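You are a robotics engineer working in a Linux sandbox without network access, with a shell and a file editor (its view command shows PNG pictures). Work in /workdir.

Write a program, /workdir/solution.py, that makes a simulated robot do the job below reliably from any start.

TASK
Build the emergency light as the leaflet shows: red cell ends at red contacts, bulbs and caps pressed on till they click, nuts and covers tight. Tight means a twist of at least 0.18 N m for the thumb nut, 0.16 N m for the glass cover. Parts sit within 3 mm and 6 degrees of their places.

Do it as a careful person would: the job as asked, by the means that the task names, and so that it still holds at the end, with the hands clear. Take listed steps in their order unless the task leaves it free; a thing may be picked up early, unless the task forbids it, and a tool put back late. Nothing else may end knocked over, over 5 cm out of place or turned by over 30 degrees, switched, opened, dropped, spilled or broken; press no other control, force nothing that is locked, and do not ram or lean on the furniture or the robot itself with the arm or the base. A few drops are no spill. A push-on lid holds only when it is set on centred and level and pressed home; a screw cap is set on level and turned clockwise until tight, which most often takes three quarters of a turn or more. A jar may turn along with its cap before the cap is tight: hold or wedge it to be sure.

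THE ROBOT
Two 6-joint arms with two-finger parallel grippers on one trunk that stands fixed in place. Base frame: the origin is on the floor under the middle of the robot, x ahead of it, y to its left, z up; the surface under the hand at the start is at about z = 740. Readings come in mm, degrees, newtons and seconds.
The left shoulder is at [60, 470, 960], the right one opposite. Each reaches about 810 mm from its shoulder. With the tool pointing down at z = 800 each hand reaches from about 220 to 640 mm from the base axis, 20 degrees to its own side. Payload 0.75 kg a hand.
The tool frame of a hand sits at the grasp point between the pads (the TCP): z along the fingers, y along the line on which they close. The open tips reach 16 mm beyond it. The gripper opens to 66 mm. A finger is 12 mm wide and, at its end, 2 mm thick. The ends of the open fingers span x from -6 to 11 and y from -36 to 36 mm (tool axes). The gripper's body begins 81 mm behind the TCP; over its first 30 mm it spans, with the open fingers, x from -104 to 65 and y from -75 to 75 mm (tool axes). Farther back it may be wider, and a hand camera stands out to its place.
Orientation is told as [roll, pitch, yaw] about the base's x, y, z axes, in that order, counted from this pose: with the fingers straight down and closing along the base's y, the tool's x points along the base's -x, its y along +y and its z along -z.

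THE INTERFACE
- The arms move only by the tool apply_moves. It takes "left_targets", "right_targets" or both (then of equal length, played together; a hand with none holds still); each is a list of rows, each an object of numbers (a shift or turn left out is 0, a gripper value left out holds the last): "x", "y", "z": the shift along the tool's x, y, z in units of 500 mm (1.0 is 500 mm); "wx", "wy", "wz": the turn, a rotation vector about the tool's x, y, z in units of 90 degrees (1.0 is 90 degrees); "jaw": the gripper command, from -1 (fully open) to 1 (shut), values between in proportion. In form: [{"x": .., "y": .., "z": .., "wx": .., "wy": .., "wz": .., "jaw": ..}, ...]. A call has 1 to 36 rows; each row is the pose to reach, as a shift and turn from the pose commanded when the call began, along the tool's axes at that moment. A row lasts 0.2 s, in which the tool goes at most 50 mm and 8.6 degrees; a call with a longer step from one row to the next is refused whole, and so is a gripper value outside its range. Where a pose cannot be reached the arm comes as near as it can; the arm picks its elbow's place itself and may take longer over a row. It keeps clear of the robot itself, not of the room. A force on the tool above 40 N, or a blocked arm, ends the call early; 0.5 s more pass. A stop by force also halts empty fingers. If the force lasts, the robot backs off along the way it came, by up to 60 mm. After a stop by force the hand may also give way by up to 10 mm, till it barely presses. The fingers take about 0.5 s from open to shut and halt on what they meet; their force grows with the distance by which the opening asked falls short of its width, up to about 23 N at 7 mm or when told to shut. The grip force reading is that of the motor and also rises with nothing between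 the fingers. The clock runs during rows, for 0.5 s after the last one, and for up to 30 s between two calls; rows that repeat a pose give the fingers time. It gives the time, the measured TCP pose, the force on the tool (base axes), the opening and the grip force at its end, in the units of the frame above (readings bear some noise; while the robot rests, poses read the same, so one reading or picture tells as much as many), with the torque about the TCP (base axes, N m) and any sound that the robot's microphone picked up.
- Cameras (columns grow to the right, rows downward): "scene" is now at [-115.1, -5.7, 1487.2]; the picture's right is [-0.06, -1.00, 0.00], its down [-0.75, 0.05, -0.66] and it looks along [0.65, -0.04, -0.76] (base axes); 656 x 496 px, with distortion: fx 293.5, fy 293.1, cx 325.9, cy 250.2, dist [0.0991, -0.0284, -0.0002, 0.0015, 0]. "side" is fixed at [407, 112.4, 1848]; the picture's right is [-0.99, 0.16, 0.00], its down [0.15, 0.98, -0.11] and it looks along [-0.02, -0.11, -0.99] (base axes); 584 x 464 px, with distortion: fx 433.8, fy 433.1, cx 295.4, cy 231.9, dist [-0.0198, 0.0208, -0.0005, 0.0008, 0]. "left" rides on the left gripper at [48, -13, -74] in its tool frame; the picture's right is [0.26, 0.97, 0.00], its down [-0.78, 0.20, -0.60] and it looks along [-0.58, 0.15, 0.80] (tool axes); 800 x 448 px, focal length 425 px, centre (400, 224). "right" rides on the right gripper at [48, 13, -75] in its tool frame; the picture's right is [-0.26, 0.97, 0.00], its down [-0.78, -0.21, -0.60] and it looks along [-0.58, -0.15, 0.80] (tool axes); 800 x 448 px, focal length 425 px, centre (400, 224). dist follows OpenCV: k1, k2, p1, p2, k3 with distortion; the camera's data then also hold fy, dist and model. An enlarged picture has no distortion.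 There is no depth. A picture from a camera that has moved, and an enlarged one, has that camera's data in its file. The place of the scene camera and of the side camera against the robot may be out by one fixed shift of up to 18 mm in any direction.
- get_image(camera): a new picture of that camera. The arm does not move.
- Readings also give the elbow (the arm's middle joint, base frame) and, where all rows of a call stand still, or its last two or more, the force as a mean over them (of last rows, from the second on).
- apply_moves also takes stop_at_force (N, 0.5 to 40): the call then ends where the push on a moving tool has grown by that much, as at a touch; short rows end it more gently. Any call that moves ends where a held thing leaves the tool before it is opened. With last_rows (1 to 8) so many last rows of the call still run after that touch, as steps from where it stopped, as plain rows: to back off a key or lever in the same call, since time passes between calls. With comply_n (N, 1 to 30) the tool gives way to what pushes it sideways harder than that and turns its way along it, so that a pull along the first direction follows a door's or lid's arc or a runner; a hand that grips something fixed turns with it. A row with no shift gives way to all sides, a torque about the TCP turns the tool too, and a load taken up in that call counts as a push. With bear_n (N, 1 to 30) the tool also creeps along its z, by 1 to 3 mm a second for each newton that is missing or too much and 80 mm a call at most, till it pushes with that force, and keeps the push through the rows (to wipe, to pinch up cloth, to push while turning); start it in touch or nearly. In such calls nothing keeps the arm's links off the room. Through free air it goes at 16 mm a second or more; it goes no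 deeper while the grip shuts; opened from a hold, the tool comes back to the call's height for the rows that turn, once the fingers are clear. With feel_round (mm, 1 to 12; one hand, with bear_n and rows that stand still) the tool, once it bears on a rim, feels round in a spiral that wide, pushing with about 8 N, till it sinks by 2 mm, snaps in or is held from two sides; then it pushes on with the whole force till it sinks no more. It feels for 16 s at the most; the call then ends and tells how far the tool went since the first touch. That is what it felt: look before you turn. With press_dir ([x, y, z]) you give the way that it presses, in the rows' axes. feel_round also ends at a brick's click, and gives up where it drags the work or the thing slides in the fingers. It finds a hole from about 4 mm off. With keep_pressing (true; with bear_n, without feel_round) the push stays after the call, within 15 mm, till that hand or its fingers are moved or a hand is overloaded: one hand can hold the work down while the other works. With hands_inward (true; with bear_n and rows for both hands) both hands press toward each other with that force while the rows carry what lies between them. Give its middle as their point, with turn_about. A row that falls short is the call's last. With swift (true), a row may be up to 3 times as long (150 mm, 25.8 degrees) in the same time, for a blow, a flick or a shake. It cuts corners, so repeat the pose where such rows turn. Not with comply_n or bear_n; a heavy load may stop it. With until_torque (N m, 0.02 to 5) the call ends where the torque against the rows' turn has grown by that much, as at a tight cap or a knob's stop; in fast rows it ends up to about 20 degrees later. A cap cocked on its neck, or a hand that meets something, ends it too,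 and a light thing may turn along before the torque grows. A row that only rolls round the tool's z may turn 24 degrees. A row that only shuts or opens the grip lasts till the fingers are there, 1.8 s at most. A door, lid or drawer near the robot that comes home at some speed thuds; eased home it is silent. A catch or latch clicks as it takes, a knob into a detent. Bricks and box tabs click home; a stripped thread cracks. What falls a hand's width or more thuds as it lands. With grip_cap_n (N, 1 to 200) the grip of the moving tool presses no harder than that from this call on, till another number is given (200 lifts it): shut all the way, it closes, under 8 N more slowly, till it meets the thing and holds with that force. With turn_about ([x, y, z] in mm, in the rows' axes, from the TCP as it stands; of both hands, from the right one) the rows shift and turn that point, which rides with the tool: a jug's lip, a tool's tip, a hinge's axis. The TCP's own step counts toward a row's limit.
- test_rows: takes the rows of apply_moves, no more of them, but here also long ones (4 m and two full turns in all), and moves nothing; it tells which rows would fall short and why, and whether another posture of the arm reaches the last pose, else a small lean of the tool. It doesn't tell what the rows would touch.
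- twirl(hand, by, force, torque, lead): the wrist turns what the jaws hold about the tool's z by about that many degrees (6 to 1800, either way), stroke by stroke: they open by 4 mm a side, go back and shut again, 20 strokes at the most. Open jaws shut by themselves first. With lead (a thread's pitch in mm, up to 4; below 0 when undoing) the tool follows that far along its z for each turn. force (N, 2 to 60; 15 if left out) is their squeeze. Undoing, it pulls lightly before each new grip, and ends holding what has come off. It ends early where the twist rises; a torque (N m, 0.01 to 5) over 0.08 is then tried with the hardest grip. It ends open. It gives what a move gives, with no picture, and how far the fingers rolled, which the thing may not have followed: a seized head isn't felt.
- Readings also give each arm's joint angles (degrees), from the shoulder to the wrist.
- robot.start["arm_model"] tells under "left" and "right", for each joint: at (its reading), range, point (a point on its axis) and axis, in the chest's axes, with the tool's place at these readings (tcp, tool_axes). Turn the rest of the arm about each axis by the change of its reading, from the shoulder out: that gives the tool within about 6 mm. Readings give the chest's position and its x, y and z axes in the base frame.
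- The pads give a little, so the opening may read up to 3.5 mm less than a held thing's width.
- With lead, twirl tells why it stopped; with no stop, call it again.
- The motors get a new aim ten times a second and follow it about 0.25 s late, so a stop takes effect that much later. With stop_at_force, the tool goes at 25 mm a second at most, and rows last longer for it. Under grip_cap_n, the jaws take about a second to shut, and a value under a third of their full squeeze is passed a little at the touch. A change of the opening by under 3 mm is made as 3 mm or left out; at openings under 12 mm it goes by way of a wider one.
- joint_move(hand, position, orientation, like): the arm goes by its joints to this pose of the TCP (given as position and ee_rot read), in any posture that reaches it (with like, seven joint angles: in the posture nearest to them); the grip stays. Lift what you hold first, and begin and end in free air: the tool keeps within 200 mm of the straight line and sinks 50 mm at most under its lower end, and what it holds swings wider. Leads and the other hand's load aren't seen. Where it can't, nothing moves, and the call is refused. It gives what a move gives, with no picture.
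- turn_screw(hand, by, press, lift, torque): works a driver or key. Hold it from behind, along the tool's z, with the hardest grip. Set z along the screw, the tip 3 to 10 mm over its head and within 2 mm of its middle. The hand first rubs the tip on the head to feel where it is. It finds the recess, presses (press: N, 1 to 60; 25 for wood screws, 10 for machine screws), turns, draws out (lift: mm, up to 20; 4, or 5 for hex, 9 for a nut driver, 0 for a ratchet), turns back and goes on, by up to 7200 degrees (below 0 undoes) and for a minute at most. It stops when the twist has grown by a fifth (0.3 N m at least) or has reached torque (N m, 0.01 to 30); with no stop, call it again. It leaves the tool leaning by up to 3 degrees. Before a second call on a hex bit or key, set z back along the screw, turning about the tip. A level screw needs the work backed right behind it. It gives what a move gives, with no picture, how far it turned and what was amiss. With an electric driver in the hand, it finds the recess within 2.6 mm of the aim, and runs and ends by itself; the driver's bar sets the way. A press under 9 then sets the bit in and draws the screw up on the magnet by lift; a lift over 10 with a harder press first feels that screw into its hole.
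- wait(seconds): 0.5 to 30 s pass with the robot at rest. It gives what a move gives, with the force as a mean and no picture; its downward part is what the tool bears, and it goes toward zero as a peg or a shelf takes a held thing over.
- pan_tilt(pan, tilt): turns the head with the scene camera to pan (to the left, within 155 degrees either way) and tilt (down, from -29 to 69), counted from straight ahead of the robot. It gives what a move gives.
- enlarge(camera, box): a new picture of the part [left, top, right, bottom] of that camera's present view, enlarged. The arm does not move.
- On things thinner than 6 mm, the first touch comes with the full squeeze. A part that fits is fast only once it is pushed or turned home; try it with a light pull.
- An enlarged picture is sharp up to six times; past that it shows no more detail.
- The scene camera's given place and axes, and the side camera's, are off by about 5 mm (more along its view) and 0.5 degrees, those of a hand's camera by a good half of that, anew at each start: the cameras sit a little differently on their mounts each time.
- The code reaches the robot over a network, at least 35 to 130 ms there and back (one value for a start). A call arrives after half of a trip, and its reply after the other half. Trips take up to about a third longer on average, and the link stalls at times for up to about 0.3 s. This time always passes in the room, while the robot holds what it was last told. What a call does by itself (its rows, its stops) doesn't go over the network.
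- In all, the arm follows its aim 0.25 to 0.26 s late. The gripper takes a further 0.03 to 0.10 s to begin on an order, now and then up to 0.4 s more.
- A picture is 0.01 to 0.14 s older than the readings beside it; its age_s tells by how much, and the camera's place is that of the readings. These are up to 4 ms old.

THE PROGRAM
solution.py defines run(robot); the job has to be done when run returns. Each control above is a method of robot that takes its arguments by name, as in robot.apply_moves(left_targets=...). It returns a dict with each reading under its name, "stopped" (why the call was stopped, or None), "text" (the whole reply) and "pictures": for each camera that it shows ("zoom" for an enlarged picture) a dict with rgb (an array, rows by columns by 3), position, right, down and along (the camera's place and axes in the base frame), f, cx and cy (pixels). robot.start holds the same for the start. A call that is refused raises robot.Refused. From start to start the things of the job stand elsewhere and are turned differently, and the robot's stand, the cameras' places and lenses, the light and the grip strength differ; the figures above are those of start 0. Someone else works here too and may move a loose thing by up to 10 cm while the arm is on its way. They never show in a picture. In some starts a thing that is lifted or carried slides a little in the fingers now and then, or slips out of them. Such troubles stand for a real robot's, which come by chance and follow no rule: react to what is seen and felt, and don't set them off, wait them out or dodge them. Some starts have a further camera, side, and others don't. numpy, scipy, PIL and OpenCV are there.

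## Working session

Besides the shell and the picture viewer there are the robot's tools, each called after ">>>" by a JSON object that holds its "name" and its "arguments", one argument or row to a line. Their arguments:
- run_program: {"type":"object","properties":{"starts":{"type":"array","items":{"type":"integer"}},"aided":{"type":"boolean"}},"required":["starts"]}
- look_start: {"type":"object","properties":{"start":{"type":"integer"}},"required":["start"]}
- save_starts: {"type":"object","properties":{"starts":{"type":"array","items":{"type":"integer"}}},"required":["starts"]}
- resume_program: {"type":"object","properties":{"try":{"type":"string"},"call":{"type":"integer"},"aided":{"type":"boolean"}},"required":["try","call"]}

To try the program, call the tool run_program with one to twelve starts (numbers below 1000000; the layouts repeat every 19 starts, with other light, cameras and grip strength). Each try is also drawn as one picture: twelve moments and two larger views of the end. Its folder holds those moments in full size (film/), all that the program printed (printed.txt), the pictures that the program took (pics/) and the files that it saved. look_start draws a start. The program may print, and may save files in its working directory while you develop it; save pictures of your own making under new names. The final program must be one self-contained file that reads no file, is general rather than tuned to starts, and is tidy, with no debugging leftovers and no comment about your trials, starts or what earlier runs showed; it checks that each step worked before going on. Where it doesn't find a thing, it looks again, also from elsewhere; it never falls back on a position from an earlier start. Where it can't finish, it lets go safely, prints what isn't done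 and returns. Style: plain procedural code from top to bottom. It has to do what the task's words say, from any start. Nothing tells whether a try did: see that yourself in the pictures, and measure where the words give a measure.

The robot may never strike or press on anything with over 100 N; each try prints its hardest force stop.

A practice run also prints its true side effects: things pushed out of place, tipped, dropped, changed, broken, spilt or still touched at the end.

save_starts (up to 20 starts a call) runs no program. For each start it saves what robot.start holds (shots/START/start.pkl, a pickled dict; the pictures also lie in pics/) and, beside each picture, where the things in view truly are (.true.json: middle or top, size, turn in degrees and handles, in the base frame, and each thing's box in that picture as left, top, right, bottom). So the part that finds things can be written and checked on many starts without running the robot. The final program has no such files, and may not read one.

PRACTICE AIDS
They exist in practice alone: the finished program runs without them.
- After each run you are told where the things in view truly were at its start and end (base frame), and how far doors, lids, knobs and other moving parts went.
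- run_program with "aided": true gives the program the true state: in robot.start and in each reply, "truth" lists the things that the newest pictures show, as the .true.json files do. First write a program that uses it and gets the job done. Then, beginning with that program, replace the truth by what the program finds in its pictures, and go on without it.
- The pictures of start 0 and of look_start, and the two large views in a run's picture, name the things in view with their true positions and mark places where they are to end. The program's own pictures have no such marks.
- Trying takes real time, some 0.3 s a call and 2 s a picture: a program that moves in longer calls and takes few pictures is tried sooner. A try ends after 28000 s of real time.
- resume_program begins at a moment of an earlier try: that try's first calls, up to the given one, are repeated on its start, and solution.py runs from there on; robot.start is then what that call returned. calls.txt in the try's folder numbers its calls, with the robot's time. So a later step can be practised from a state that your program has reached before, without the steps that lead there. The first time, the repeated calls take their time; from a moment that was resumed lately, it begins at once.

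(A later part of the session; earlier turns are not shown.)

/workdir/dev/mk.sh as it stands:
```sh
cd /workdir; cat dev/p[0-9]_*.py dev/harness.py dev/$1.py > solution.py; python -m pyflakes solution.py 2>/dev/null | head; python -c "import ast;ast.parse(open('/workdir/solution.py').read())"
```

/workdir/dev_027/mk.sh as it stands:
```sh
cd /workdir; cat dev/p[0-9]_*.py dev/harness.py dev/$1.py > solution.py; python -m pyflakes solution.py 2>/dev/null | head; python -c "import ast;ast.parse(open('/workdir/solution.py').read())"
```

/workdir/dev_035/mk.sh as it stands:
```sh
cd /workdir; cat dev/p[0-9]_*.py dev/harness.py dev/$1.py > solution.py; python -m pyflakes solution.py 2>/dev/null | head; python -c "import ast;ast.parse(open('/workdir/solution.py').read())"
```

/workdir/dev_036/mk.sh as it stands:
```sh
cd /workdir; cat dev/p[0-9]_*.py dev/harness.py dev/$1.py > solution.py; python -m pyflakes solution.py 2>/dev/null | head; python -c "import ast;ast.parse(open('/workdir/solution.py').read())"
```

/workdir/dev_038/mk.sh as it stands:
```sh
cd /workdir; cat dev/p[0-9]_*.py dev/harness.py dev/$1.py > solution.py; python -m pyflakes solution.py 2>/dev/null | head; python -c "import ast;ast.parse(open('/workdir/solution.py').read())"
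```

```bash
cd /workdir; cat dev/p6*.py
```

```text
# ---------------------------------------------------------------- trimming the arms and cameras

TRIM_SPREAD = np.array([1, 1, 1, 3, 3, 3, 5, 5, 5, 3, 3, 3, 0.4, 0.4, 0.4])


def attitude(yaw, tilt=0.0, lean=0.0):
    """Fingers down, then leant about the tool's x, tilted about its y and turned about the vertical."""
    return turn(z=yaw) @ turn(y=tilt) @ turn(x=lean) @ FINGERS_DOWN


def look_pose(hand, point, R, distance):
    """The pose in which the hand's camera has the point just above the middle of its picture."""
    mount = camera_mount(hand)
    return frame(R, point - R @ (mount[:3, :3] @ (0, -0.12 * distance, distance) + mount[:3, 3]))


def varied_looks(hand, points, count):
    """Poses that look at the points with the joints as different as can be."""
    poses = [look_pose(hand, point, attitude(yaw, tilt, lean), distance) for point in points for yaw in range(-180, 180, 30)
             for tilt in (-20, 0, 25) for lean in (-25, 0, 25) for distance in (215, 290)]
    poses = [T for T in poses if T[2, 3] > 865 and T[0, 3] > 260 and reachable(hand, T) and hand_clearance(T, 66) > 20]
    if not poses:
        return []
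    angles = np.array([joints_for(hand, T) for T in poses]) / (20, 30, 40, 25, 25, 70)
    chosen = [np.linalg.norm(angles - angles.mean(0), axis=1).argmin()]
    while len(chosen) < count:
        chosen.append(np.linalg.norm(angles[:, None] - angles[chosen], axis=2).min(1).argmax())
    return [poses[i] for i in chosen[:1] + sorted(chosen[1:], key=lambda i: angles[i, 5])]


def sight(view, thing, doubt):
    """Fits a large thing freely to one view in which it may be off by so many pixels; gives pose, share of edges and weights."""
    solids, T = body(thing)
    tries = [shift_search(view, solids, nudged(T, (0, 0, 0, 0, 0, yaw)), (), doubt, doubt / 18) for yaw in (-4, 0, 4)]
    T, quality, firmness = fit([view], solids, max(tries, key=lambda t: t[0])[1], (), (30, 30, 30, 6, 6, 6), (16, 12, 8, 5, 3, 3))
    spread = np.linalg.inv(firmness + 1e-4 * np.eye(6)) + np.diag([0.6] * 3 + [0.2] * 3) ** 2
    return T, quality, np.linalg.cholesky(np.linalg.inv(spread)).T


def solve_trims(sightings, landmarks, guesses):
    """Sets the trims of both arms and the places of the landmarks so that all sightings agree; gives each one's misfit."""
    def unpack(values):
        trims = dict(zip(HANDS, values[:30].reshape(2, 15) * TRIM_SPREAD))
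        common = np.r_[values[30:32] * 12, 0, 0, 0, values[32]]
        return trims, [nudged(T, common + (4 * x, 4 * y, 0, 0, 0, yaw)) for T, (x, y, yaw) in zip(guesses, values[33:].reshape(-1, 3))]

    def misfit(values):
        trims, poses = unpack(values)
        return np.concatenate([weights @ gap_between(true_pose(hand, q, trims[hand]) @ camera_mount(hand, trims[hand]) @ seen, poses[number])
                               for hand, q, number, seen, weights in sightings] + [values])
    result = least_squares(misfit, np.zeros(33 + 3 * len(landmarks)), loss='soft_l1', f_scale=2.5, xtol=1e-4)
    trims, poses = unpack(result.x)
    for hand in HANDS:
        arms[hand]['trim'] = trims[hand]
    for thing, T in zip(landmarks, poses):
        thing['pose'] = T
    return np.linalg.norm(result.fun[:6 * len(sightings)].reshape(-1, 6), axis=1)


def calibrate():
    """Each hand looks at the housing and the plate from many sides; that tells where its fingers and camera truly are."""
    landmarks = things_of('housing') + things_of('front plate')
    guesses, sightings = [thing['pose'] for thing in landmarks], []
    for hand in HANDS:
        points = [thing['pose'][:3, 3] + (0, 50 * SIDE[hand], 15) for thing in landmarks]
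        for T in varied_looks(hand, points, 9):
            try:
                go(hand, T)
            except Trouble:
                continue
            view = hand_view(hand)
            known = sum(sighting[0] == hand for sighting in sightings)
            for number, thing in enumerate(landmarks):
                seen, quality, weights = sight(view, thing, 120 if known < 2 else 60)
                note('sight', hand, number, quality, gap_between(seen, thing['pose']))
                if quality > 0.6:
                    sightings.append((hand, joints(hand), number, inverse(view['T']) @ seen, weights))
            if sightings:
                misfits = solve_trims(sightings, landmarks, guesses)
        park(hand)
    if min(sum(sighting[0] == hand for sighting in sightings) for hand in HANDS) < 5:
        raise Trouble('the hands have not seen the housing and the plate well enough')
    note('misfits', misfits, [arms[hand]['trim'] for hand in HANDS])
    solve_trims([sighting for sighting, misfit in zip(sightings, misfits) if misfit < 8], landmarks, guesses)


def table_plan(views):
    return plan_view(views, (170, -560), (860, 700))


def trim_all():
    """Finds the housing and the plate, and trims the arms and the scene camera by them."""
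    for hand in HANDS:
        park(hand)
    plan = table_plan(scene_views())
    world['things'] = recognise(plan, ['housing', 'front plate'], [])
    if len(world['things']) < 2:
        raise Trouble('the housing or the front plate is not in sight')
    world['stand'] = dict(things_of('front plate')[0])
    map_room(plan)
    seen = [thing['pose'][:3, 3] for thing in world['things']]
    for thing in world['things']:
        thing['pose'] = levelled(thing['pose'], TABLE_Z + STAND_Z * (thing['kind'] == 'front plate'))
    calibrate()
    world['scene_shift'] = np.mean([thing['pose'][:3, 3] - place for thing, place in zip(world['things'], seen)], 0)
    world['stand'] = dict(things_of('front plate')[0])
    things_of('housing')[0]['seat'] = np.eye(4)


def get_bearings():
    """Trims the robot; if that fails, it turns its head and looks again."""
    for pan in (12, -12):
        try:
            return trim_all()
        except Trouble as trouble:
            print(f'Trying again: {trouble}.')
            ask('pan_tilt', pan=pan, tilt=48)
            world['scene'] = ask('get_image', camera='scene')['pictures']['scene']
    trim_all()


# ---------------------------------------------------------------- keeping track of the things

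def levelled(T, z=None):
    """The pose made level, unless it clearly isn't."""
    return level(T[0, 3], T[1, 3], T[2, 3] if z is None else z, heading(T)) if slant(T) < 9 else T


def forget(thing):
    world['things'] = [other for other in world['things'] if other is not thing]
    world['misses'].append(thing)


def support():
    """The housing, or the plate once it covers the housing."""
    return [thing for thing in things_of('housing') + things_of('front plate') if 'seat' in thing][-1]


def move_work(pose):
    """Notes a new pose of the support, and of all that goes with it."""
    T = pose @ inverse(support()['seat'])
    for thing in built():
        thing['pose'] = T @ thing['seat']


def find_work(view, pivot, yaws, doubt):
    """Searches a view for the support, turned about a point and shifted by up to so many pixels; gives its pose and the share of edges."""
    base, start, tries, fits = support(), support()['pose'], [], []
    for yaw in yaws:
        move_work(frame(turn(z=yaw), pivot) @ frame(p=-pivot) @ start)
        tries.append(shift_search(view, *body(base), neighbours(base, built()), doubt, doubt / 18, 140))
    for _, pose in sorted(tries, key=lambda found: -found[0])[:3]:
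        move_work(pose)
        fits.append(refit([view], base, built(), (6, 6, 2, 0.6, 0.6, 3), (10, 7, 5, 3)))
    move_work(start)
    return max(fits, key=lambda found: found[1])


def gone(plan, thing):
    """Whether a plan view shows bare table where a thing was."""
    column, row = project(plan, thing['pose'][:3, 3]).astype(int)
    return 0 <= row < plan['seen'].shape[0] and 0 <= column < plan['seen'].shape[1] and bare_table(plan)[row, column]


def survey():
    """Looks the table over with the scene camera, and notes anew where the things are."""
    for hand in HANDS:
        park(hand)
    plan, base = table_plan(scene_views()), support()
    _, quality = refit([plan], base, built(), (3, 3, 3, 0.3, 0.3, 1), (4, 3))
    note('survey work', quality)
    if quality < 0.6:
        pose, better = max((find_work(plan, base['pose'][:3, 3], range(-60, 61, 5), doubt) for doubt in (45, 110)), key=lambda found: found[1])
        note('refound', better, gap_between(pose, base['pose']))
        if better > max(quality + 0.1, 0.5):
            move_work(levelled(pose, TABLE_Z + base['seat'][2, 3]))
    earlier = [thing for thing in world['things'] if 'seat' not in thing and not thing.get('astray')]
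    known = [thing for thing in world['things'] if 'seat' in thing or thing.get('astray')]
    world['things'] = known + recognise(plan, KINDS, known)
    for thing in earlier:
        for other in things_of(thing['kind']):
            if 'tries' in thing and 'seat' not in other and overlap(thing, other):
                other['tries'] = thing['tries']
        if not gone(plan, thing) and len(things_of(thing['kind'])) < KINDS[thing['kind']]['count']:
            if not any(overlap(thing, other) for other in world['things'] if 'seat' not in other):
                world['things'].append(thing)
    map_room(plan)
    note('survey', [(thing['kind'][:3] + thing['kind'][-3:], thing['pose'][:2, 3].round(), thing.get('score', 0)) for thing in world['things'] if 'seat' not in thing])


def stray_colour(plan, name):
    """For each pixel: how densely the colours of a kind lie round it where the known things should show other ones."""
    size = plan['seen'].shape[::-1]
    pixels = np.stack(np.meshgrid(*(np.linspace(2, length - 3, length // 4) for length in size)), -1)
    expected = cast(plan, [body(thing) for thing in world['things']], pixels.reshape(-1, 2))[1].reshape(pixels.shape[:2])
    own = likeness(plan, KINDS[name]['keys']) * ~bare_table(plan)
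    for material in np.unique(expected):
        explained = likeness(plan, [material]) * cv2.resize(cv2.dilate((expected == material).astype(np.float32), np.ones((3, 3))), size)
        if material == ORANGE and BRASS in KINDS[name]['keys'] and explained.max() > 0.8:  # brass is only a little yellower
            explained = explained * np.clip((plan['tint'][..., 1] - np.median(plan['tint'][explained > 0.8, 1]) + 0.11) / 0.06, 0, 1)
        own = own * (1 - explained)
    inner, outer = (cv2.GaussianBlur(own.astype(np.float32), (0, 0), min(share * min(KINDS[name]['half']), 60)) for share in (0.7, 2))
    return inner - outer


def agreement(view, solids, T, others):
    """From 0 to 1: how well a view shows the edges of a shape, and its colours between them."""
    T, quality, _ = fit([view], solids, T, others, (1.5, 1.5, 1.5, 1, 1, 1), (4, 3), spacing=3.0)
    corners = project(view, carry(T, outline(solids, (0, 0, 0), 10)[0]))
    pixels = np.stack(np.meshgrid(*np.linspace(corners.min(0), corners.max(0), 30).T), -1).reshape(-1, 2)
    _, material, _, owner = cast(view, [(solids, T)] + others, pixels)
    off = (((sample(view['tint'], pixels[:, None]) - view['tints'][material]) / (0.4, 0.22, 0.22)) ** 2).sum(2).min(1)
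    own = (owner == 0) & (material != HIDDEN)
    return quality * np.sum(1 / (1 + off[own] ** 2 / 4)) / (own.sum() + 10)


def fit_anyhow(views, name, point):
    """Fits a thing of a kind to views of a place, at any height; a round one may also lie on its side or stand on its head."""
    kind, is_round = KINDS[name], KINDS[name]['solids'][:, 0].all()
    grid = point * (1, 1, 0) + np.mgrid[-48:49:3, -48:49:3, TABLE_Z + 8:TABLE_Z + 105:3].reshape(3, -1).T
    plans = [plan_view([view], point[:2] - 150, point[:2] + 150) for view in views]
    middle = grid[sum(stray_colour(plan, name)[pixels_at(plan, grid)] for plan in plans).argmax()]
    others, spread, fits, found = neighbours(dict(kind=name, pose=frame(p=middle)), world['things']), (9, 9, 9, 20, 20, 20), [], []
    for polar, z in product(range(0, 181, 30) if is_round else [0], np.arange(kind['solids'][:, 3].min() + 5, kind['solids'][:, 4].max(), 9)):
        for yaw in np.linspace(0, 360, int(12 * np.sin(np.radians(polar))) + 1 if is_round else 24, endpoint=False):
            R = turn(z=yaw) @ turn(y=polar)
            fits.append(fit(views, kind['solids'], frame(R, middle - R[:, 2] * z), others, spread, (20, 14, 9, 5), spacing=7.0))
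    for T, _, _ in sorted(fits, key=lambda result: -result[1])[:12]:
        T = fit(views, kind['solids'], T, others, spread, (7, 4, 3), spacing=3.0)[0]
        if is_round:
            T = frame(turn(z=np.degrees(np.arctan2(T[1, 2], T[0, 2]))) @ turn(y=slant(T)), T[:3, 3])
        scores = [agreement(view, kind['solids'], T, others) for view in views]
        evidence = np.sqrt([len(visible_edges(view, kind['solids'], T, others)[0]) for view in views]) @ scores
        found.append((evidence, np.mean(scores), levelled(T @ inverse(kind['model']))))
    world['scored'] = [dict(kind=name, pose=p, score=e / 10) for e, s, p in found]
    _, score, pose = max(found, key=lambda result: result[0])
    return dict(kind=name, pose=pose, score=score, examined=True, astray=slant(pose) > 9 or pose[2, 3] > TABLE_Z + 8)


def looks_at(point, count):
    """Brings the nearer hand to so many sides of a point, and gives its view from each."""
    hand = min(HANDS, key=lambda hand: np.linalg.norm(point - SHOULDER[hand]))
    make_way(hand)
    for T in varied_looks(hand, [point], count):
        go(hand, T, 66)
        yield hand_view(hand)


def examine(name, point):
    """Looks closely for a thing that may have fallen or toppled at a place; tells whether it is there."""
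    views = [dict(view, plain=0.6) for view in looks_at(point, 4)]
    thing = fit_anyhow(views, name, point) if views else dict(score=0)
    note('examined', name, point, thing['score'], *((thing['pose'][:3, 3], slant(thing['pose'])) if views else ()))
    if thing['score'] > 0.34:
        world['things'].append(thing)
    return thing['score'] > 0.34


def suspects(plan, name):
    """The places where a plan view shows the colours of a missing thing, the likeliest first."""
    density, room = stray_colour(plan, name) * table_top(plan), world['room']
    rows, columns = np.nonzero((density >= cv2.dilate(density, np.ones((61, 61)))) & (density > 0.12))
    points = on_level(plan, np.c_[columns, rows], TABLE_Z + 30)
    lost = [miss['pose'][:2, 3] for miss in world['misses'] if miss['kind'] == name]
    away = np.linalg.norm(points[:, :2] - lost[-1], axis=1) if lost else 0
    promise = density[rows, columns] / (1 + (away / 150) ** 2) * ~room['tall'][pixels_at(room['plan'], points)]
    return points[np.argsort(-promise)[:np.sum(promise > 0.07)]]


def search(name):
    """Looks for a missing thing: where the scene camera shows its colours, and then with the hands' cameras all over the table."""
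    room, tried = world['room'], list(suspects(world['room']['plan'], name)[:3])
    if any(examine(name, point) for point in tried):
        return
    unexplained = cv2.blur((~room['bare'] & ~room['tall']).astype(np.float32), (160, 160))
    points = [np.array((x, y, TABLE_Z)) for x in (280, 460, 640) for y in (-380, -190, 0, 190, 380, 570)]
    for point in sorted(points, key=lambda point: -unexplained[pixels_at(room['plan'], point)]):
        count = len(things_of(name))
        plans = [plan_view([view], point[:2] - 190, point[:2] + 190) for view in looks_at(point, 2)]
        for plan in plans:
            world['things'] += recognise(plan, KINDS, world['things'])
        note('search', point, len(world['things']))
        if len(things_of(name)) > count:
            return
        for place in [place for plan in plans for place in suspects(plan, name)[:1]]:
            if all(np.linalg.norm(place - other) > 50 for other in tried):
                tried.append(place)
                if examine(name, place):
                    return
    raise Trouble(f'a {name} is not in sight')
```

```bash
cd /workdir; sh dev/mk.sh full; cp -r dev dev_049; tail -8 solution.py
```

```text
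        for k in ORDER[ORDER.index(name):ORDER.index(last or ORDER[-1]) + 1]: complete(k)
    except Trouble as t: print('Stopped', t)
    withdraw(); note('END')
_run, _complete = run, complete
def complete(name):
    checkpoint(name.split()[0]); DEV['tag']=name; _complete(name)
def run(robot):
    _run(Spy(robot)); note('END', _time.time()-DEV['t0'], _time.process_time())
```

>>> {"name": "run_program", "arguments": {
  "starts": [58,59,61,62,63,64,65,66,67,68,69,70]
}}

```text
start 58: the program ran to its end; ended at 1336 s after 774 calls; force stops 0; side effects: none; picture: runs/049_start58/film.png
truly, at the start (base frame, mm): emergency light housing middle [478.0, 46.0, 770.0], turned -89.0 degrees; battery cell middle [683.0, 334.0, 749.0], turned -18.0 degrees; battery cell middle [564.0, 333.0, 749.0], turned -71.0 degrees; battery cell middle [483.0, 309.0, 754.0], turned 3.0 degrees; battery cell middle [607.0, 246.0, 749.0], turned -139.0 degrees; charger module middle [409.0, 254.0, 754.0], turned -24.0 degrees; mains terminal middle [330.0, 414.0, 749.0], turned -162.0 degrees; surge module middle [344.0, 474.0, 752.0], turned -78.0 degrees; front plate middle [285.0, 72.0, 765.0], turned -97.0 degrees; spot reflector middle [277.0, -319.0, 757.0], turned 168.0 degrees; spot reflector middle [494.0, -348.0, 757.0], turned -72.0 degrees; thumb nut middle [320.0, 268.0, 752.0], turned -153.0 degrees; spot bulb middle [386.0, -156.0, 753.0], turned -83.0 degrees; glass cover middle [496.0, -169.0, 760.0], turned -69.0 degrees; thumb nut middle [238.0, 348.0, 752.0], turned -166.0 degrees; spot bulb middle [422.0, -253.0, 753.0], turned -129.0 degrees
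truly, at the end (base frame, mm): emergency light housing middle [425.0, 73.0, 770.0], turned -100.0 degrees; battery cell middle [434.0, 125.0, 761.0], turned 170.0 degrees; battery cell middle [429.0, 92.0, 761.0], turned -10.0 degrees; battery cell middle [440.0, 157.0, 761.0], turned -10.0 degrees; battery cell middle [422.0, 60.0, 761.0], turned 170.0 degrees; mains terminal middle [384.0, -4.0, 761.0], turned 80.0 degrees; surge module middle [437.0, -13.0, 764.0], turned 80.0 degrees; front plate middle [424.0, 73.0, 797.0], turned -100.0 degrees; spot reflector middle [436.0, 134.0, 805.0], turned 8.0 degrees; spot reflector middle [413.0, 13.0, 805.0], turned -36.0 degrees; thumb nut middle [448.0, 201.0, 800.0], turned 143.0 degrees; spot bulb middle [435.0, 134.0, 801.0], turned -109.0 degrees; glass cover middle [435.0, 134.0, 808.0], turned 149.0 degrees; thumb nut middle [402.0, -55.0, 800.0], turned 1.0 degrees; spot bulb middle [413.0, 12.0, 801.0], turned -109.0 degrees; glass cover middle [413.0, 12.0, 808.0], turned 105.0 degrees
Trying again: the cell is not where it was.
Trying again: something has slipped out of the left hand.
The emergency light is built.

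start 59: the program ran to its end; ended at 1295 s after 794 calls; force stops 0; side effects: none; picture: runs/049_start59/film.png
truly, at the start (base frame, mm): emergency light housing middle [456.0, 18.0, 770.0], turned -95.0 degrees; battery cell middle [540.0, 309.0, 749.0], turned -148.0 degrees; battery cell middle [449.0, 356.0, 754.0], turned -1.0 degrees; battery cell middle [448.0, 314.0, 754.0], turned -1.0 degrees; battery cell middle [558.0, 212.0, 749.0], turned 94.0 degrees; charger module middle [365.0, 413.0, 754.0], turned 173.0 degrees; mains terminal middle [350.0, 253.0, 749.0], turned 118.0 degrees; surge module middle [321.0, 354.0, 752.0], turned -98.0 degrees; front plate middle [245.0, 28.0, 765.0], turned -98.0 degrees; spot reflector middle [575.0, -169.0, 757.0], turned -129.0 degrees; spot reflector middle [281.0, -370.0, 757.0], turned 80.0 degrees; thumb nut middle [279.0, 228.0, 752.0], turned 68.0 degrees; spot bulb middle [388.0, -167.0, 753.0], turned -30.0 degrees; glass cover middle [402.0, -250.0, 760.0], turned 73.0 degrees; thumb nut middle [241.0, 357.0, 752.0], turned 114.0 degrees; spot bulb middle [286.0, -186.0, 753.0], turned -89.0 degrees
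truly, at the end (base frame, mm): emergency light housing middle [389.0, 84.0, 770.0], turned -101.0 degrees; battery cell middle [398.0, 136.0, 761.0], turned 169.0 degrees; battery cell middle [392.0, 103.0, 761.0], turned -11.0 degrees; battery cell middle [406.0, 168.0, 761.0], turned -11.0 degrees; battery cell middle [386.0, 71.0, 761.0], turned 169.0 degrees; charger module middle [379.0, 39.0, 766.0], turned -101.0 degrees; mains terminal middle [347.0, 8.0, 761.0], turned 79.0 degrees; surge module middle [400.0, -2.0, 764.0], turned 79.0 degrees; front plate middle [388.0, 85.0, 797.0], turned -101.0 degrees; spot reflector middle [376.0, 25.0, 805.0], turned -110.0 degrees; spot reflector middle [401.0, 145.0, 805.0], turned 40.0 degrees; thumb nut middle [414.0, 211.0, 800.0], turned 24.0 degrees; spot bulb middle [400.0, 146.0, 801.0], turned -85.0 degrees; glass cover middle [400.0, 146.0, 808.0], turned -67.0 degrees; thumb nut middle [363.0, -44.0, 800.0], turned 103.0 degrees; spot bulb middle [376.0, 24.0, 801.0], turned -85.0 degrees
Trying again: the thumb nut is not where it was.
Trying again: the fingers do not get round the glass cover.
The emergency light is built.

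start 61: the program ran to its end; ended at 1576 s after 934 calls; force stops 0; side effects: none; picture: runs/049_start61/film.png
truly, at the start (base frame, mm): emergency light housing middle [484.0, 87.0, 770.0], turned -88.0 degrees; battery cell middle [427.0, 463.0, 749.0], turned -94.0 degrees; battery cell middle [490.0, 357.0, 754.0], turned 7.0 degrees; battery cell middle [496.0, 315.0, 754.0], turned 7.0 degrees; battery cell middle [414.0, 281.0, 749.0], turned -75.0 degrees; charger module middle [531.0, 511.0, 754.0], turned 62.0 degrees; mains terminal middle [271.0, 443.0, 749.0], turned 51.0 degrees; surge module middle [348.0, 407.0, 752.0], turned -66.0 degrees; front plate middle [311.0, 109.0, 765.0], turned -93.0 degrees; spot reflector middle [472.0, -110.0, 757.0], turned -166.0 degrees; spot reflector middle [255.0, -263.0, 757.0], turned -136.0 degrees; thumb nut middle [401.0, 385.0, 752.0], turned 14.0 degrees; spot bulb middle [359.0, -74.0, 753.0], turned -134.0 degrees; glass cover middle [566.0, -127.0, 760.0], turned -69.0 degrees; thumb nut middle [330.0, 317.0, 752.0], turned -95.0 degrees; spot bulb middle [383.0, -139.0, 753.0], turned -139.0 degrees
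truly, at the end (base frame, mm): emergency light housing middle [446.0, 212.0, 770.0], turned -106.0 degrees; battery cell middle [460.0, 263.0, 761.0], turned 164.0 degrees; battery cell middle [451.0, 231.0, 761.0], turned -16.0 degrees; battery cell middle [469.0, 295.0, 761.0], turned -16.0 degrees; battery cell middle [441.0, 199.0, 761.0], turned 164.0 degrees; charger module middle [433.0, 167.0, 766.0], turned 74.0 degrees; mains terminal middle [398.0, 139.0, 761.0], turned 74.0 degrees; surge module middle [450.0, 124.0, 764.0], turned -106.0 degrees; front plate middle [445.0, 211.0, 797.0], turned -106.0 degrees; spot reflector middle [428.0, 151.0, 805.0], turned -146.0 degrees; spot reflector middle [462.0, 270.0, 805.0], turned -89.0 degrees; thumb nut middle [410.0, 87.0, 800.0], turned -37.0 degrees; spot bulb middle [428.0, 152.0, 801.0], turned -123.0 degrees; glass cover middle [428.0, 152.0, 808.0], turned 162.0 degrees; thumb nut middle [481.0, 337.0, 800.0], turned -158.0 degrees; spot bulb middle [462.0, 271.0, 801.0], turned -93.0 degrees
Trying again: something has slipped out of the left hand.
The emergency light is built.

start 62: the program ran to its end; ended at 1419 s after 829 calls; force stops 0; side effects: none; picture: runs/049_start62/film.png
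truly, at the start (base frame, mm): emergency light housing middle [416.0, 4.0, 770.0], turned -90.0 degrees; battery cell middle [576.0, 342.0, 749.0], turned 63.0 degrees; battery cell middle [463.0, 289.0, 754.0], turned 9.0 degrees; battery cell middle [470.0, 248.0, 754.0], turned 9.0 degrees; battery cell middle [539.0, 232.0, 749.0], turned -73.0 degrees; charger module middle [324.0, 207.0, 754.0], turned 161.0 degrees; mains terminal middle [386.0, 259.0, 749.0], turned -8.0 degrees; surge module middle [248.0, 299.0, 752.0], turned -29.0 degrees; front plate middle [234.0, -50.0, 765.0], turned -97.0 degrees; spot reflector middle [265.0, -336.0, 757.0], turned 53.0 degrees; spot reflector middle [493.0, -322.0, 757.0], turned -40.0 degrees; thumb nut middle [324.0, 276.0, 752.0], turned -89.0 degrees; spot bulb middle [357.0, -222.0, 753.0], turned 70.0 degrees; glass cover middle [569.0, -231.0, 760.0], turned -31.0 degrees; thumb nut middle [344.0, 355.0, 752.0], turned -160.0 degrees; spot bulb middle [338.0, -297.0, 753.0], turned 144.0 degrees
truly, at the end (base frame, mm): emergency light housing middle [372.0, 0.0, 770.0], turned -90.0 degrees; battery cell middle [372.0, 53.0, 761.0], turned 180.0 degrees; battery cell middle [373.0, -13.0, 761.0], turned 180.0 degrees; battery cell middle [373.0, 86.0, 761.0], turned 0.0 degrees; battery cell middle [373.0, 20.0, 761.0], turned 0.0 degrees; charger module middle [372.0, -46.0, 766.0], turned -90.0 degrees; surge module middle [400.0, -83.0, 764.0], turned -90.0 degrees; front plate middle [371.0, 1.0, 797.0], turned -90.0 degrees; spot reflector middle [372.0, 63.0, 805.0], turned -143.0 degrees; spot reflector middle [372.0, -61.0, 805.0], turned -4.0 degrees; thumb nut middle [371.0, -130.0,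 800.0], turned 179.0 degrees; spot bulb middle [372.0, 63.0, 801.0], turned 142.0 degrees; glass cover middle [372.0, 63.0, 808.0], turned 11.0 degrees; thumb nut middle [373.0, 130.0, 800.0], turned 169.0 degrees; spot bulb middle [371.0, -61.0, 801.0], turned 158.0 degrees; glass cover middle [371.0, -61.0, 808.0], turned -99.0 degrees
Trying again: something has slipped out of the left hand.
Trying again: something has slipped out of the left hand.
Trying again: the glass cover is not where it was.
The emergency light is built.

start 63: the program ran to its end; ended at 727 s after 456 calls; force stops 0; side effects: none; picture: runs/049_start63/film.png
truly, at the start (base frame, mm): emergency light housing middle [516.0, 120.0, 770.0], turned -89.0 degrees; battery cell middle [560.0, 437.0, 754.0], turned -9.0 degrees; battery cell middle [741.0, 378.0, 749.0], turned -79.0 degrees; battery cell middle [547.0, 354.0, 754.0], turned -9.0 degrees; battery cell middle [631.0, 295.0, 749.0], turned 100.0 degrees; charger module middle [423.0, 375.0, 754.0], turned 21.0 degrees; mains terminal middle [301.0, 533.0, 749.0], turned -155.0 degrees; surge module middle [552.0, 573.0, 752.0], turned -119.0 degrees; front plate middle [334.0, 134.0, 765.0], turned -86.0 degrees; spot reflector middle [545.0, -233.0, 757.0], turned 93.0 degrees; spot reflector middle [438.0, -292.0, 757.0], turned 148.0 degrees; thumb nut middle [479.0, 325.0, 752.0], turned -108.0 degrees; spot bulb middle [350.0, -53.0, 753.0], turned 176.0 degrees; glass cover middle [599.0, -128.0, 760.0], turned -175.0 degrees; thumb nut middle [365.0, 387.0, 752.0], turned -111.0 degrees; spot bulb middle [466.0, -135.0, 753.0], turned 14.0 degrees
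truly, at the end (base frame, mm): emergency light housing middle [478.0, 149.0, 770.0], turned -94.0 degrees; battery cell middle [485.0, 234.0, 761.0], turned -4.0 degrees; battery cell middle [478.0, 136.0, 761.0], turned 176.0 degrees; battery cell middle [480.0, 169.0, 761.0], turned -4.0 degrees; battery cell middle [481.0, 201.0, 761.0], turned 176.0 degrees; charger module middle [474.0, 103.0, 766.0], turned 86.0 degrees; mains terminal middle [447.0, 67.0, 761.0], turned -94.0 degrees; front plate middle [478.0, 148.0, 797.0], turned -94.0 degrees; spot reflector middle [545.0, -233.0, 757.0], turned 93.0 degrees; spot reflector middle [438.0, -292.0, 757.0], turned 148.0 degrees; thumb nut middle [479.0, 325.0, 752.0], turned -108.0 degrees; spot bulb middle [350.0, -53.0, 753.0], turned 176.0 degrees; glass cover middle [599.0, -128.0, 760.0], turned -175.0 degrees; thumb nut middle [487.0, 279.0, 800.0], turned 57.0 degrees; spot bulb middle [466.0, -135.0, 753.0], turned 14.0 degrees; glass cover middle [701.0, -205.0, 760.0], turned 27.0 degrees
Trying again: something has slipped out of the left hand.
Trying again: the hands find no way to bring a thumb nut to its place.
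Trying again: the hands find no way to bring a thumb nut to its place.
Trying again: the hands find no way to bring a thumb nut to its place.
Trying again: the hands find no way to bring a thumb nut to its place.
Trying again: the hands find no way to bring a thumb nut to its place.
Trying again: the hands find no way to bring a thumb nut to its place.
Trying again: the hands find no way to bring a thumb nut to its place.
Stopped: the hands find no way to bring a thumb nut to its place. Not done: thumb nut, green cap, red cap, bulb, reflector, glass cover.

start 64: the program ran to its end; ended at 1437 s after 906 calls; force stops 1, the hardest at 40 N; side effects: none; picture: runs/049_start64/film.png
truly, at the start (base frame, mm): emergency light housing middle [439.0, 115.0, 770.0], turned -80.0 degrees; battery cell middle [383.0, 486.0, 749.0], turned 79.0 degrees; battery cell middle [388.0, 380.0, 749.0], turned 105.0 degrees; battery cell middle [531.0, 362.0, 749.0], turned -120.0 degrees; battery cell middle [450.0, 312.0, 754.0], turned 0.0 degrees; charger module middle [314.0, 473.0, 754.0], turned 87.0 degrees; mains terminal middle [244.0, 537.0, 749.0], turned -79.0 degrees; surge module middle [232.0, 354.0, 752.0], turned 179.0 degrees; front plate middle [252.0, 98.0, 765.0], turned -88.0 degrees; spot reflector middle [481.0, -94.0, 757.0], turned -135.0 degrees; spot reflector middle [205.0, -243.0, 757.0], turned -159.0 degrees; thumb nut middle [334.0, 335.0, 752.0], turned 61.0 degrees; spot bulb middle [411.0, -80.0, 753.0], turned -157.0 degrees; glass cover middle [563.0, -142.0, 760.0], turned -80.0 degrees; thumb nut middle [282.0, 340.0, 752.0], turned -34.0 degrees; spot bulb middle [298.0, -103.0, 753.0], turned -96.0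 degrees
truly, at the end (base frame, mm): emergency light housing middle [371.0, 147.0, 770.0], turned -98.0 degrees; battery cell middle [375.0, 167.0, 761.0], turned -8.0 degrees; battery cell middle [379.0, 200.0, 761.0], turned 172.0 degrees; battery cell middle [369.0, 134.0, 761.0], turned 172.0 degrees; battery cell middle [383.0, 232.0, 761.0], turned -8.0 degrees; charger module middle [365.0, 101.0, 766.0], turned 82.0 degrees; mains terminal middle [335.0, 69.0, 761.0], turned -98.0 degrees; surge module middle [388.0, 62.0, 764.0], turned 82.0 degrees; front plate middle [371.0, 148.0, 797.0], turned -98.0 degrees; spot reflector middle [363.0, 87.0, 805.0], turned -128.0 degrees; spot reflector middle [379.0, 210.0, 805.0], turned -72.0 degrees; thumb nut middle [389.0, 276.0, 800.0], turned 35.0 degrees; spot bulb middle [362.0, 87.0, 801.0], turned -150.0 degrees; glass cover middle [379.0, 210.0, 808.0], turned 165.0 degrees; thumb nut middle [354.0, 19.0, 800.0], turned 134.0 degrees; spot bulb middle [379.0, 210.0, 801.0], turned -73.0 degrees
Trying again: the charger module is not where it was.
The emergency light is built.

start 65: the program ran to its end; ended at 1321 s after 747 calls; force stops 0; side effects: none; picture: runs/049_start65/film.png
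truly, at the start (base frame, mm): emergency light housing middle [464.0, -24.0, 770.0], turned -94.0 degrees; battery cell middle [510.0, 416.0, 749.0], turned -20.0 degrees; battery cell middle [580.0, 340.0, 749.0], turned -28.0 degrees; battery cell middle [637.0, 233.0, 749.0], turned 108.0 degrees; battery cell middle [428.0, 224.0, 754.0], turned 1.0 degrees; charger module middle [311.0, 425.0, 754.0], turned -29.0 degrees; mains terminal middle [519.0, 177.0, 749.0], turned 86.0 degrees; surge module middle [358.0, 221.0, 752.0], turned 65.0 degrees; front plate middle [265.0, 0.0, 765.0], turned -90.0 degrees; spot reflector middle [544.0, -260.0, 757.0], turned 77.0 degrees; spot reflector middle [372.0, -226.0, 757.0], turned -20.0 degrees; thumb nut middle [370.0, 154.0, 752.0], turned -72.0 degrees; spot bulb middle [298.0, -232.0, 753.0], turned -111.0 degrees; glass cover middle [458.0, -226.0, 760.0], turned -129.0 degrees; thumb nut middle [307.0, 242.0, 752.0], turned -130.0 degrees; spot bulb middle [332.0, -359.0, 753.0], turned -9.0 degrees
truly, at the end (base frame, mm): emergency light housing middle [411.0, 41.0, 770.0], turned -103.0 degrees; battery cell middle [430.0, 125.0, 761.0], turned -13.0 degrees; battery cell middle [422.0, 93.0, 761.0], turned 167.0 degrees; battery cell middle [408.0, 28.0, 761.0], turned 166.0 degrees; battery cell middle [415.0, 61.0, 761.0], turned -13.0 degrees; charger module middle [400.0, -4.0, 766.0], turned 76.0 degrees; mains terminal middle [366.0, -34.0, 761.0], turned 77.0 degrees; surge module middle [418.0, -46.0, 764.0], turned -104.0 degrees; front plate middle [410.0, 41.0, 797.0], turned -103.0 degrees; spot reflector middle [423.0, 101.0, 805.0], turned 79.0 degrees; spot reflector middle [395.0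, -20.0, 805.0], turned 0.0 degrees; thumb nut middle [380.0, -85.0, 800.0], turned -98.0 degrees; spot bulb middle [396.0, -20.0, 801.0], turned -110.0 degrees; glass cover middle [396.0, -20.0, 808.0], turned -53.0 degrees; thumb nut middle [441.0, 168.0, 800.0], turned 170.0 degrees; spot bulb middle [424.0, 101.0, 801.0], turned -158.0 degrees
The emergency light is built.

start 66: the program ran to its end; ended at 1462 s after 817 calls; force stops 0; side effects: none; picture: runs/049_start66/film.png
truly, at the start (base frame, mm): emergency light housing middle [514.0, 32.0, 770.0], turned -92.0 degrees; battery cell middle [641.0, 353.0, 749.0], turned 125.0 degrees; battery cell middle [527.0, 395.0, 754.0], turned -14.0 degrees; battery cell middle [517.0, 354.0, 754.0], turned -14.0 degrees; battery cell middle [610.0, 209.0, 749.0], turned -14.0 degrees; charger module middle [409.0, 339.0, 754.0], turned 36.0 degrees; mains terminal middle [613.0, 265.0, 749.0], turned -89.0 degrees; surge module middle [492.0, 220.0, 752.0], turned 156.0 degrees; front plate middle [340.0, 30.0, 765.0], turned -99.0 degrees; spot reflector middle [533.0, -351.0, 757.0], turned 9.0 degrees; spot reflector middle [717.0, -234.0, 757.0], turned -14.0 degrees; thumb nut middle [381.0, 234.0, 752.0], turned -75.0 degrees; spot bulb middle [569.0, -174.0, 753.0], turned 99.0 degrees; glass cover middle [648.0, -115.0, 760.0], turned -107.0 degrees; thumb nut middle [289.0, 276.0, 752.0], turned -70.0 degrees; spot bulb middle [450.0, -231.0, 753.0], turned -1.0 degrees
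truly, at the end (base frame, mm): emergency light housing middle [452.0, -32.0, 770.0], turned -76.0 degrees; battery cell middle [456.0, -45.0, 761.0], turned -166.0 degrees; battery cell middle [432.0, 52.0, 761.0], turned 14.0 degrees; battery cell middle [440.0, 20.0, 761.0], turned -166.0 degrees; battery cell middle [448.0, -12.0, 761.0], turned 14.0 degrees; charger module middle [464.0, -76.0, 766.0], turned 104.0 degrees; mains terminal middle [448.0, -119.0, 761.0], turned 104.0 degrees; surge module middle [500.0, -105.0, 764.0], turned 104.0 degrees; front plate middle [452.0, -33.0, 797.0], turned -76.0 degrees; spot reflector middle [467.0, -92.0, 805.0], turned 38.0 degrees; spot reflector middle [437.0, 28.0, 805.0], turned 0.0 degrees; thumb nut middle [484.0, -158.0, 800.0], turned 74.0 degrees; spot bulb middle [436.0, 27.0, 801.0], turned 127.0 degrees; glass cover middle [436.0, 27.0, 808.0], turned 100.0 degrees; thumb nut middle [420.0, 94.0, 800.0], turned -115.0 degrees; spot bulb middle [467.0, -93.0, 801.0], turned 13.0 degrees
Trying again: the cell is not where it was.
The emergency light is built.

start 67: the program ran to its end; ended at 1452 s after 894 calls; force stops 0; side effects: none; picture: runs/049_start67/film.png
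truly, at the start (base frame, mm): emergency light housing middle [522.0, 56.0, 770.0], turned 92.0 degrees; battery cell middle [472.0, 385.0, 754.0], turned 5.0 degrees; battery cell middle [572.0, 405.0, 749.0], turned 161.0 degrees; battery cell middle [574.0, 306.0, 749.0], turned -64.0 degrees; battery cell middle [484.0, 260.0, 754.0], turned 5.0 degrees; charger module middle [514.0, 526.0, 754.0], turned 157.0 degrees; mains terminal middle [430.0, 471.0, 749.0], turned 161.0 degrees; surge module middle [375.0, 200.0, 752.0], turned -157.0 degrees; front plate middle [296.0, 14.0, 765.0], turned -84.0 degrees; spot reflector middle [276.0, -324.0, 757.0], turned 118.0 degrees; spot reflector middle [512.0, -306.0, 757.0], turned -91.0 degrees; thumb nut middle [320.0, 255.0, 752.0], turned -105.0 degrees; spot bulb middle [507.0, -133.0, 753.0], turned -122.0 degrees; glass cover middle [575.0, -138.0, 760.0], turned -174.0 degrees; thumb nut middle [380.0, 369.0, 752.0], turned 160.0 degrees; spot bulb middle [420.0, -258.0, 753.0], turned 2.0 degrees
truly, at the end (base frame, mm): emergency light housing middle [407.0, 139.0, 770.0], turned 77.0 degrees; battery cell middle [395.0, 87.0, 761.0], turned -13.0 degrees; battery cell middle [403.0, 119.0, 761.0], turned 167.0 degrees; battery cell middle [410.0, 151.0, 761.0], turned -13.0 degrees; battery cell middle [387.0, 55.0, 761.0], turned 167.0 degrees; charger module middle [417.0, 183.0, 766.0], turned 77.0 degrees; mains terminal middle [451.0, 214.0, 761.0], turned 77.0 degrees; front plate middle [406.0, 140.0, 797.0], turned 77.0 degrees; spot reflector middle [421.0, 200.0, 805.0], turned -151.0 degrees; spot reflector middle [391.0, 79.0, 805.0], turned -95.0 degrees; thumb nut middle [378.0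, 12.0, 800.0], turned -147.0 degrees; spot bulb middle [392.0, 79.0, 801.0], turned -107.0 degrees; glass cover middle [633.0, 196.0, 769.0], turned -5.0 degrees; thumb nut middle [436.0, 266.0, 800.0], turned 87.0 degrees; spot bulb middle [420.0, 200.0, 801.0], turned 109.0 degrees; glass cover middle [692.0, -238.0, 760.0], turned 44.0 degrees
Trying again: the left hand has no proper hold of the cell.
Trying again: something has slipped out of the right hand.
Trying again: something has slipped out of the right hand.
Trying again: the left hand has no proper hold of the glass cover.
Trying again: the left hand has no proper hold of the glass cover.
Trying again: the left hand has no proper hold of the glass cover.
Trying again: the left hand has no proper hold of the glass cover.
Trying again: the left hand has no proper hold of the glass cover.
Stopped: the left hand has no proper hold of the glass cover. Not done: glass cover.

start 68: the program ran to its end; ended at 1510 s after 872 calls; force stops 0; side effects: none; picture: runs/049_start68/film.png
truly, at the start (base frame, mm): emergency light housing middle [464.0, -49.0, 770.0], turned -90.0 degrees; battery cell middle [508.0, 414.0, 749.0], turned -96.0 degrees; battery cell middle [663.0, 239.0, 749.0], turned -125.0 degrees; battery cell middle [503.0, 197.0, 754.0], turned -10.0 degrees; battery cell middle [496.0, 156.0, 754.0], turned -10.0 degrees; charger module middle [610.0, 128.0, 754.0], turned -9.0 degrees; mains terminal middle [375.0, 163.0, 749.0], turned -147.0 degrees; surge module middle [405.0, 338.0, 752.0], turned -163.0 degrees; front plate middle [288.0, -35.0, 765.0], turned -83.0 degrees; spot reflector middle [616.0, -9.0, 757.0], turned -104.0 degrees; spot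 reflector middle [606.0, -380.0, 757.0], turned -85.0 degrees; thumb nut middle [320.0, 159.0, 752.0], turned 45.0 degrees; spot bulb middle [427.0, -229.0, 753.0], turned -154.0 degrees; glass cover middle [528.0, -319.0, 760.0], turned -11.0 degrees; thumb nut middle [266.0, 264.0, 752.0], turned -52.0 degrees; spot bulb middle [430.0, -319.0, 753.0], turned 68.0 degrees
truly, at the end (base frame, mm): emergency light housing middle [415.0, -40.0, 770.0], turned -92.0 degrees; battery cell middle [417.0, 13.0, 761.0], turned 178.0 degrees; battery cell middle [416.0, -52.0, 761.0], turned 178.0 degrees; battery cell middle [419.0, 47.0, 761.0], turned -2.0 degrees; battery cell middle [417.0, -19.0, 761.0], turned -2.0 degrees; charger module middle [414.0, -85.0, 766.0], turned 88.0 degrees; mains terminal middle [387.0, -121.0, 761.0], turned -92.0 degrees; surge module middle [441.0, -123.0, 764.0], turned 88.0 degrees; front plate middle [416.0, -39.0, 797.0], turned -92.0 degrees; spot reflector middle [419.0, 24.0, 805.0], turned -150.0 degrees; spot reflector middle [413.0, -100.0, 805.0], turned -59.0 degrees; thumb nut middle [411.0, -170.0, 800.0], turned -80.0 degrees; spot bulb middle [419.0, 23.0, 801.0], turned -156.0 degrees; glass cover middle [414.0, -101.0, 808.0], turned -162.0 degrees; thumb nut middle [420.0, 90.0, 800.0], turned -71.0 degrees; spot bulb middle [414.0, -101.0, 801.0], turned 96.0 degrees
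Trying again: something has slipped out of the right hand.
Trying again: the thumb nut has turned in the fingers.
Trying again: the thumb nut has turned in the fingers.
The emergency light is built.

start 69: the program ran to its end; ended at 1265 s after 741 calls; force stops 0; side effects: none; picture: runs/049_start69/film.png
truly, at the start (base frame, mm): emergency light housing middle [473.0, 102.0, 770.0], turned -90.0 degrees; battery cell middle [437.0, 425.0, 749.0], turned 93.0 degrees; battery cell middle [509.0, 412.0, 754.0], turned -7.0 degrees; battery cell middle [611.0, 320.0, 749.0], turned 152.0 degrees; battery cell middle [590.0, 242.0, 749.0], turned -68.0 degrees; charger module middle [358.0, 481.0, 754.0], turned 139.0 degrees; mains terminal middle [396.0, 329.0, 749.0], turned 155.0 degrees; surge module middle [575.0, 146.0, 752.0], turned 178.0 degrees; front plate middle [300.0, 73.0, 765.0], turned -91.0 degrees; spot reflector middle [579.0, 3.0, 757.0], turned 163.0 degrees; spot reflector middle [447.0, -265.0, 757.0], turned -26.0 degrees; thumb nut middle [360.0, 244.0, 752.0], turned -91.0 degrees; spot bulb middle [403.0, -90.0, 753.0], turned -14.0 degrees; glass cover middle [524.0, -109.0, 760.0], turned -135.0 degrees; thumb nut middle [282.0, 302.0, 752.0], turned 50.0 degrees; spot bulb middle [387.0, -174.0, 753.0], turned 47.0 degrees
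truly, at the end (base frame, mm): emergency light housing middle [433.0, 178.0, 770.0], turned -95.0 degrees; battery cell middle [438.0, 230.0, 761.0], turned 175.0 degrees; battery cell middle [435.0, 198.0, 761.0], turned -5.0 degrees; battery cell middle [432.0, 165.0, 761.0], turned 175.0 degrees; battery cell middle [441.0, 263.0, 761.0], turned -5.0 degrees; charger module middle [429.0, 131.0, 766.0], turned 85.0 degrees; mains terminal middle [400.0, 97.0, 761.0], turned 85.0 degrees; surge module middle [454.0, 92.0, 764.0], turned 85.0 degrees; front plate middle [432.0, 177.0, 797.0], turned -95.0 degrees; spot reflector middle [437.0, 239.0, 805.0], turned 54.0 degrees; spot reflector middle [427.0, 114.0, 805.0], turned -168.0 degrees; thumb nut middle [444.0, 307.0, 800.0], turned -97.0 degrees; spot bulb middle [427.0, 115.0, 801.0], turned 12.0 degrees; glass cover middle [437.0, 238.0, 808.0], turned 113.0 degrees; thumb nut middle [422.0, 48.0, 800.0], turned 17.0 degrees; spot bulb middle [437.0, 238.0, 801.0], turned 103.0 degrees
The emergency light is built.

start 70: the program ran to its end; ended at 1736 s after 940 calls; force stops 0; side effects: none; picture: runs/049_start70/film.png
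truly, at the start (base frame, mm): emergency light housing middle [464.0, 30.0, 770.0], turned -92.0 degrees; battery cell middle [500.0, 388.0, 754.0], turned 0.0 degrees; battery cell middle [500.0, 346.0, 754.0], turned 0.0 degrees; battery cell middle [500.0, 304.0, 754.0], turned 0.0 degrees; battery cell middle [576.0, 250.0, 749.0], turned -118.0 degrees; charger module middle [420.0, 258.0, 754.0], turned 172.0 degrees; mains terminal middle [421.0, 341.0, 749.0], turned 147.0 degrees; surge module middle [267.0, 256.0, 752.0], turned 175.0 degrees; front plate middle [284.0, 26.0, 765.0], turned -93.0 degrees; spot reflector middle [544.0, -183.0, 757.0], turned 14.0 degrees; spot reflector middle [403.0, -343.0, 757.0], turned 162.0 degrees; thumb nut middle [324.0, 223.0, 752.0], turned -111.0 degrees; spot bulb middle [387.0, -174.0, 753.0], turned -152.0 degrees; glass cover middle [636.0, -160.0, 760.0], turned -178.0 degrees; thumb nut middle [266.0, 366.0, 752.0], turned -54.0 degrees; spot bulb middle [353.0, -231.0, 753.0], turned 97.0 degrees
truly, at the end (base frame, mm): emergency light housing middle [401.0, 85.0, 770.0], turned -94.0 degrees; battery cell middle [402.0, 105.0, 761.0], turned -4.0 degrees; battery cell middle [407.0, 171.0, 761.0], turned -4.0 degrees; battery cell middle [399.0, 72.0, 761.0], turned 176.0 degrees; battery cell middle [405.0, 138.0, 761.0], turned 176.0 degrees; charger module middle [397.0, 39.0, 766.0], turned -94.0 degrees; surge module middle [423.0, 1.0, 764.0], turned 86.0 degrees; front plate middle [401.0, 86.0, 797.0], turned -94.0 degrees; spot reflector middle [397.0, 24.0, 805.0], turned 40.0 degrees; spot reflector middle [405.0, 148.0, 805.0], turned 104.0 degrees; thumb nut middle [410.0, 215.0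, 800.0], turned -129.0 degrees; spot bulb middle [397.0, 24.0, 801.0], turned -156.0 degrees; glass cover middle [397.0, 24.0, 808.0], turned 78.0 degrees; thumb nut middle [392.0, -44.0, 800.0], turned 127.0 degrees; spot bulb middle [405.0, 148.0, 801.0], turned 18.0 degrees; glass cover middle [405.0, 148.0, 808.0], turned -23.0 degrees
Trying again: the thumb nut is not where it was.
Trying again: the thumb nut has turned in the fingers.
Trying again: something has slipped out of the left hand.
The emergency light is built.
```

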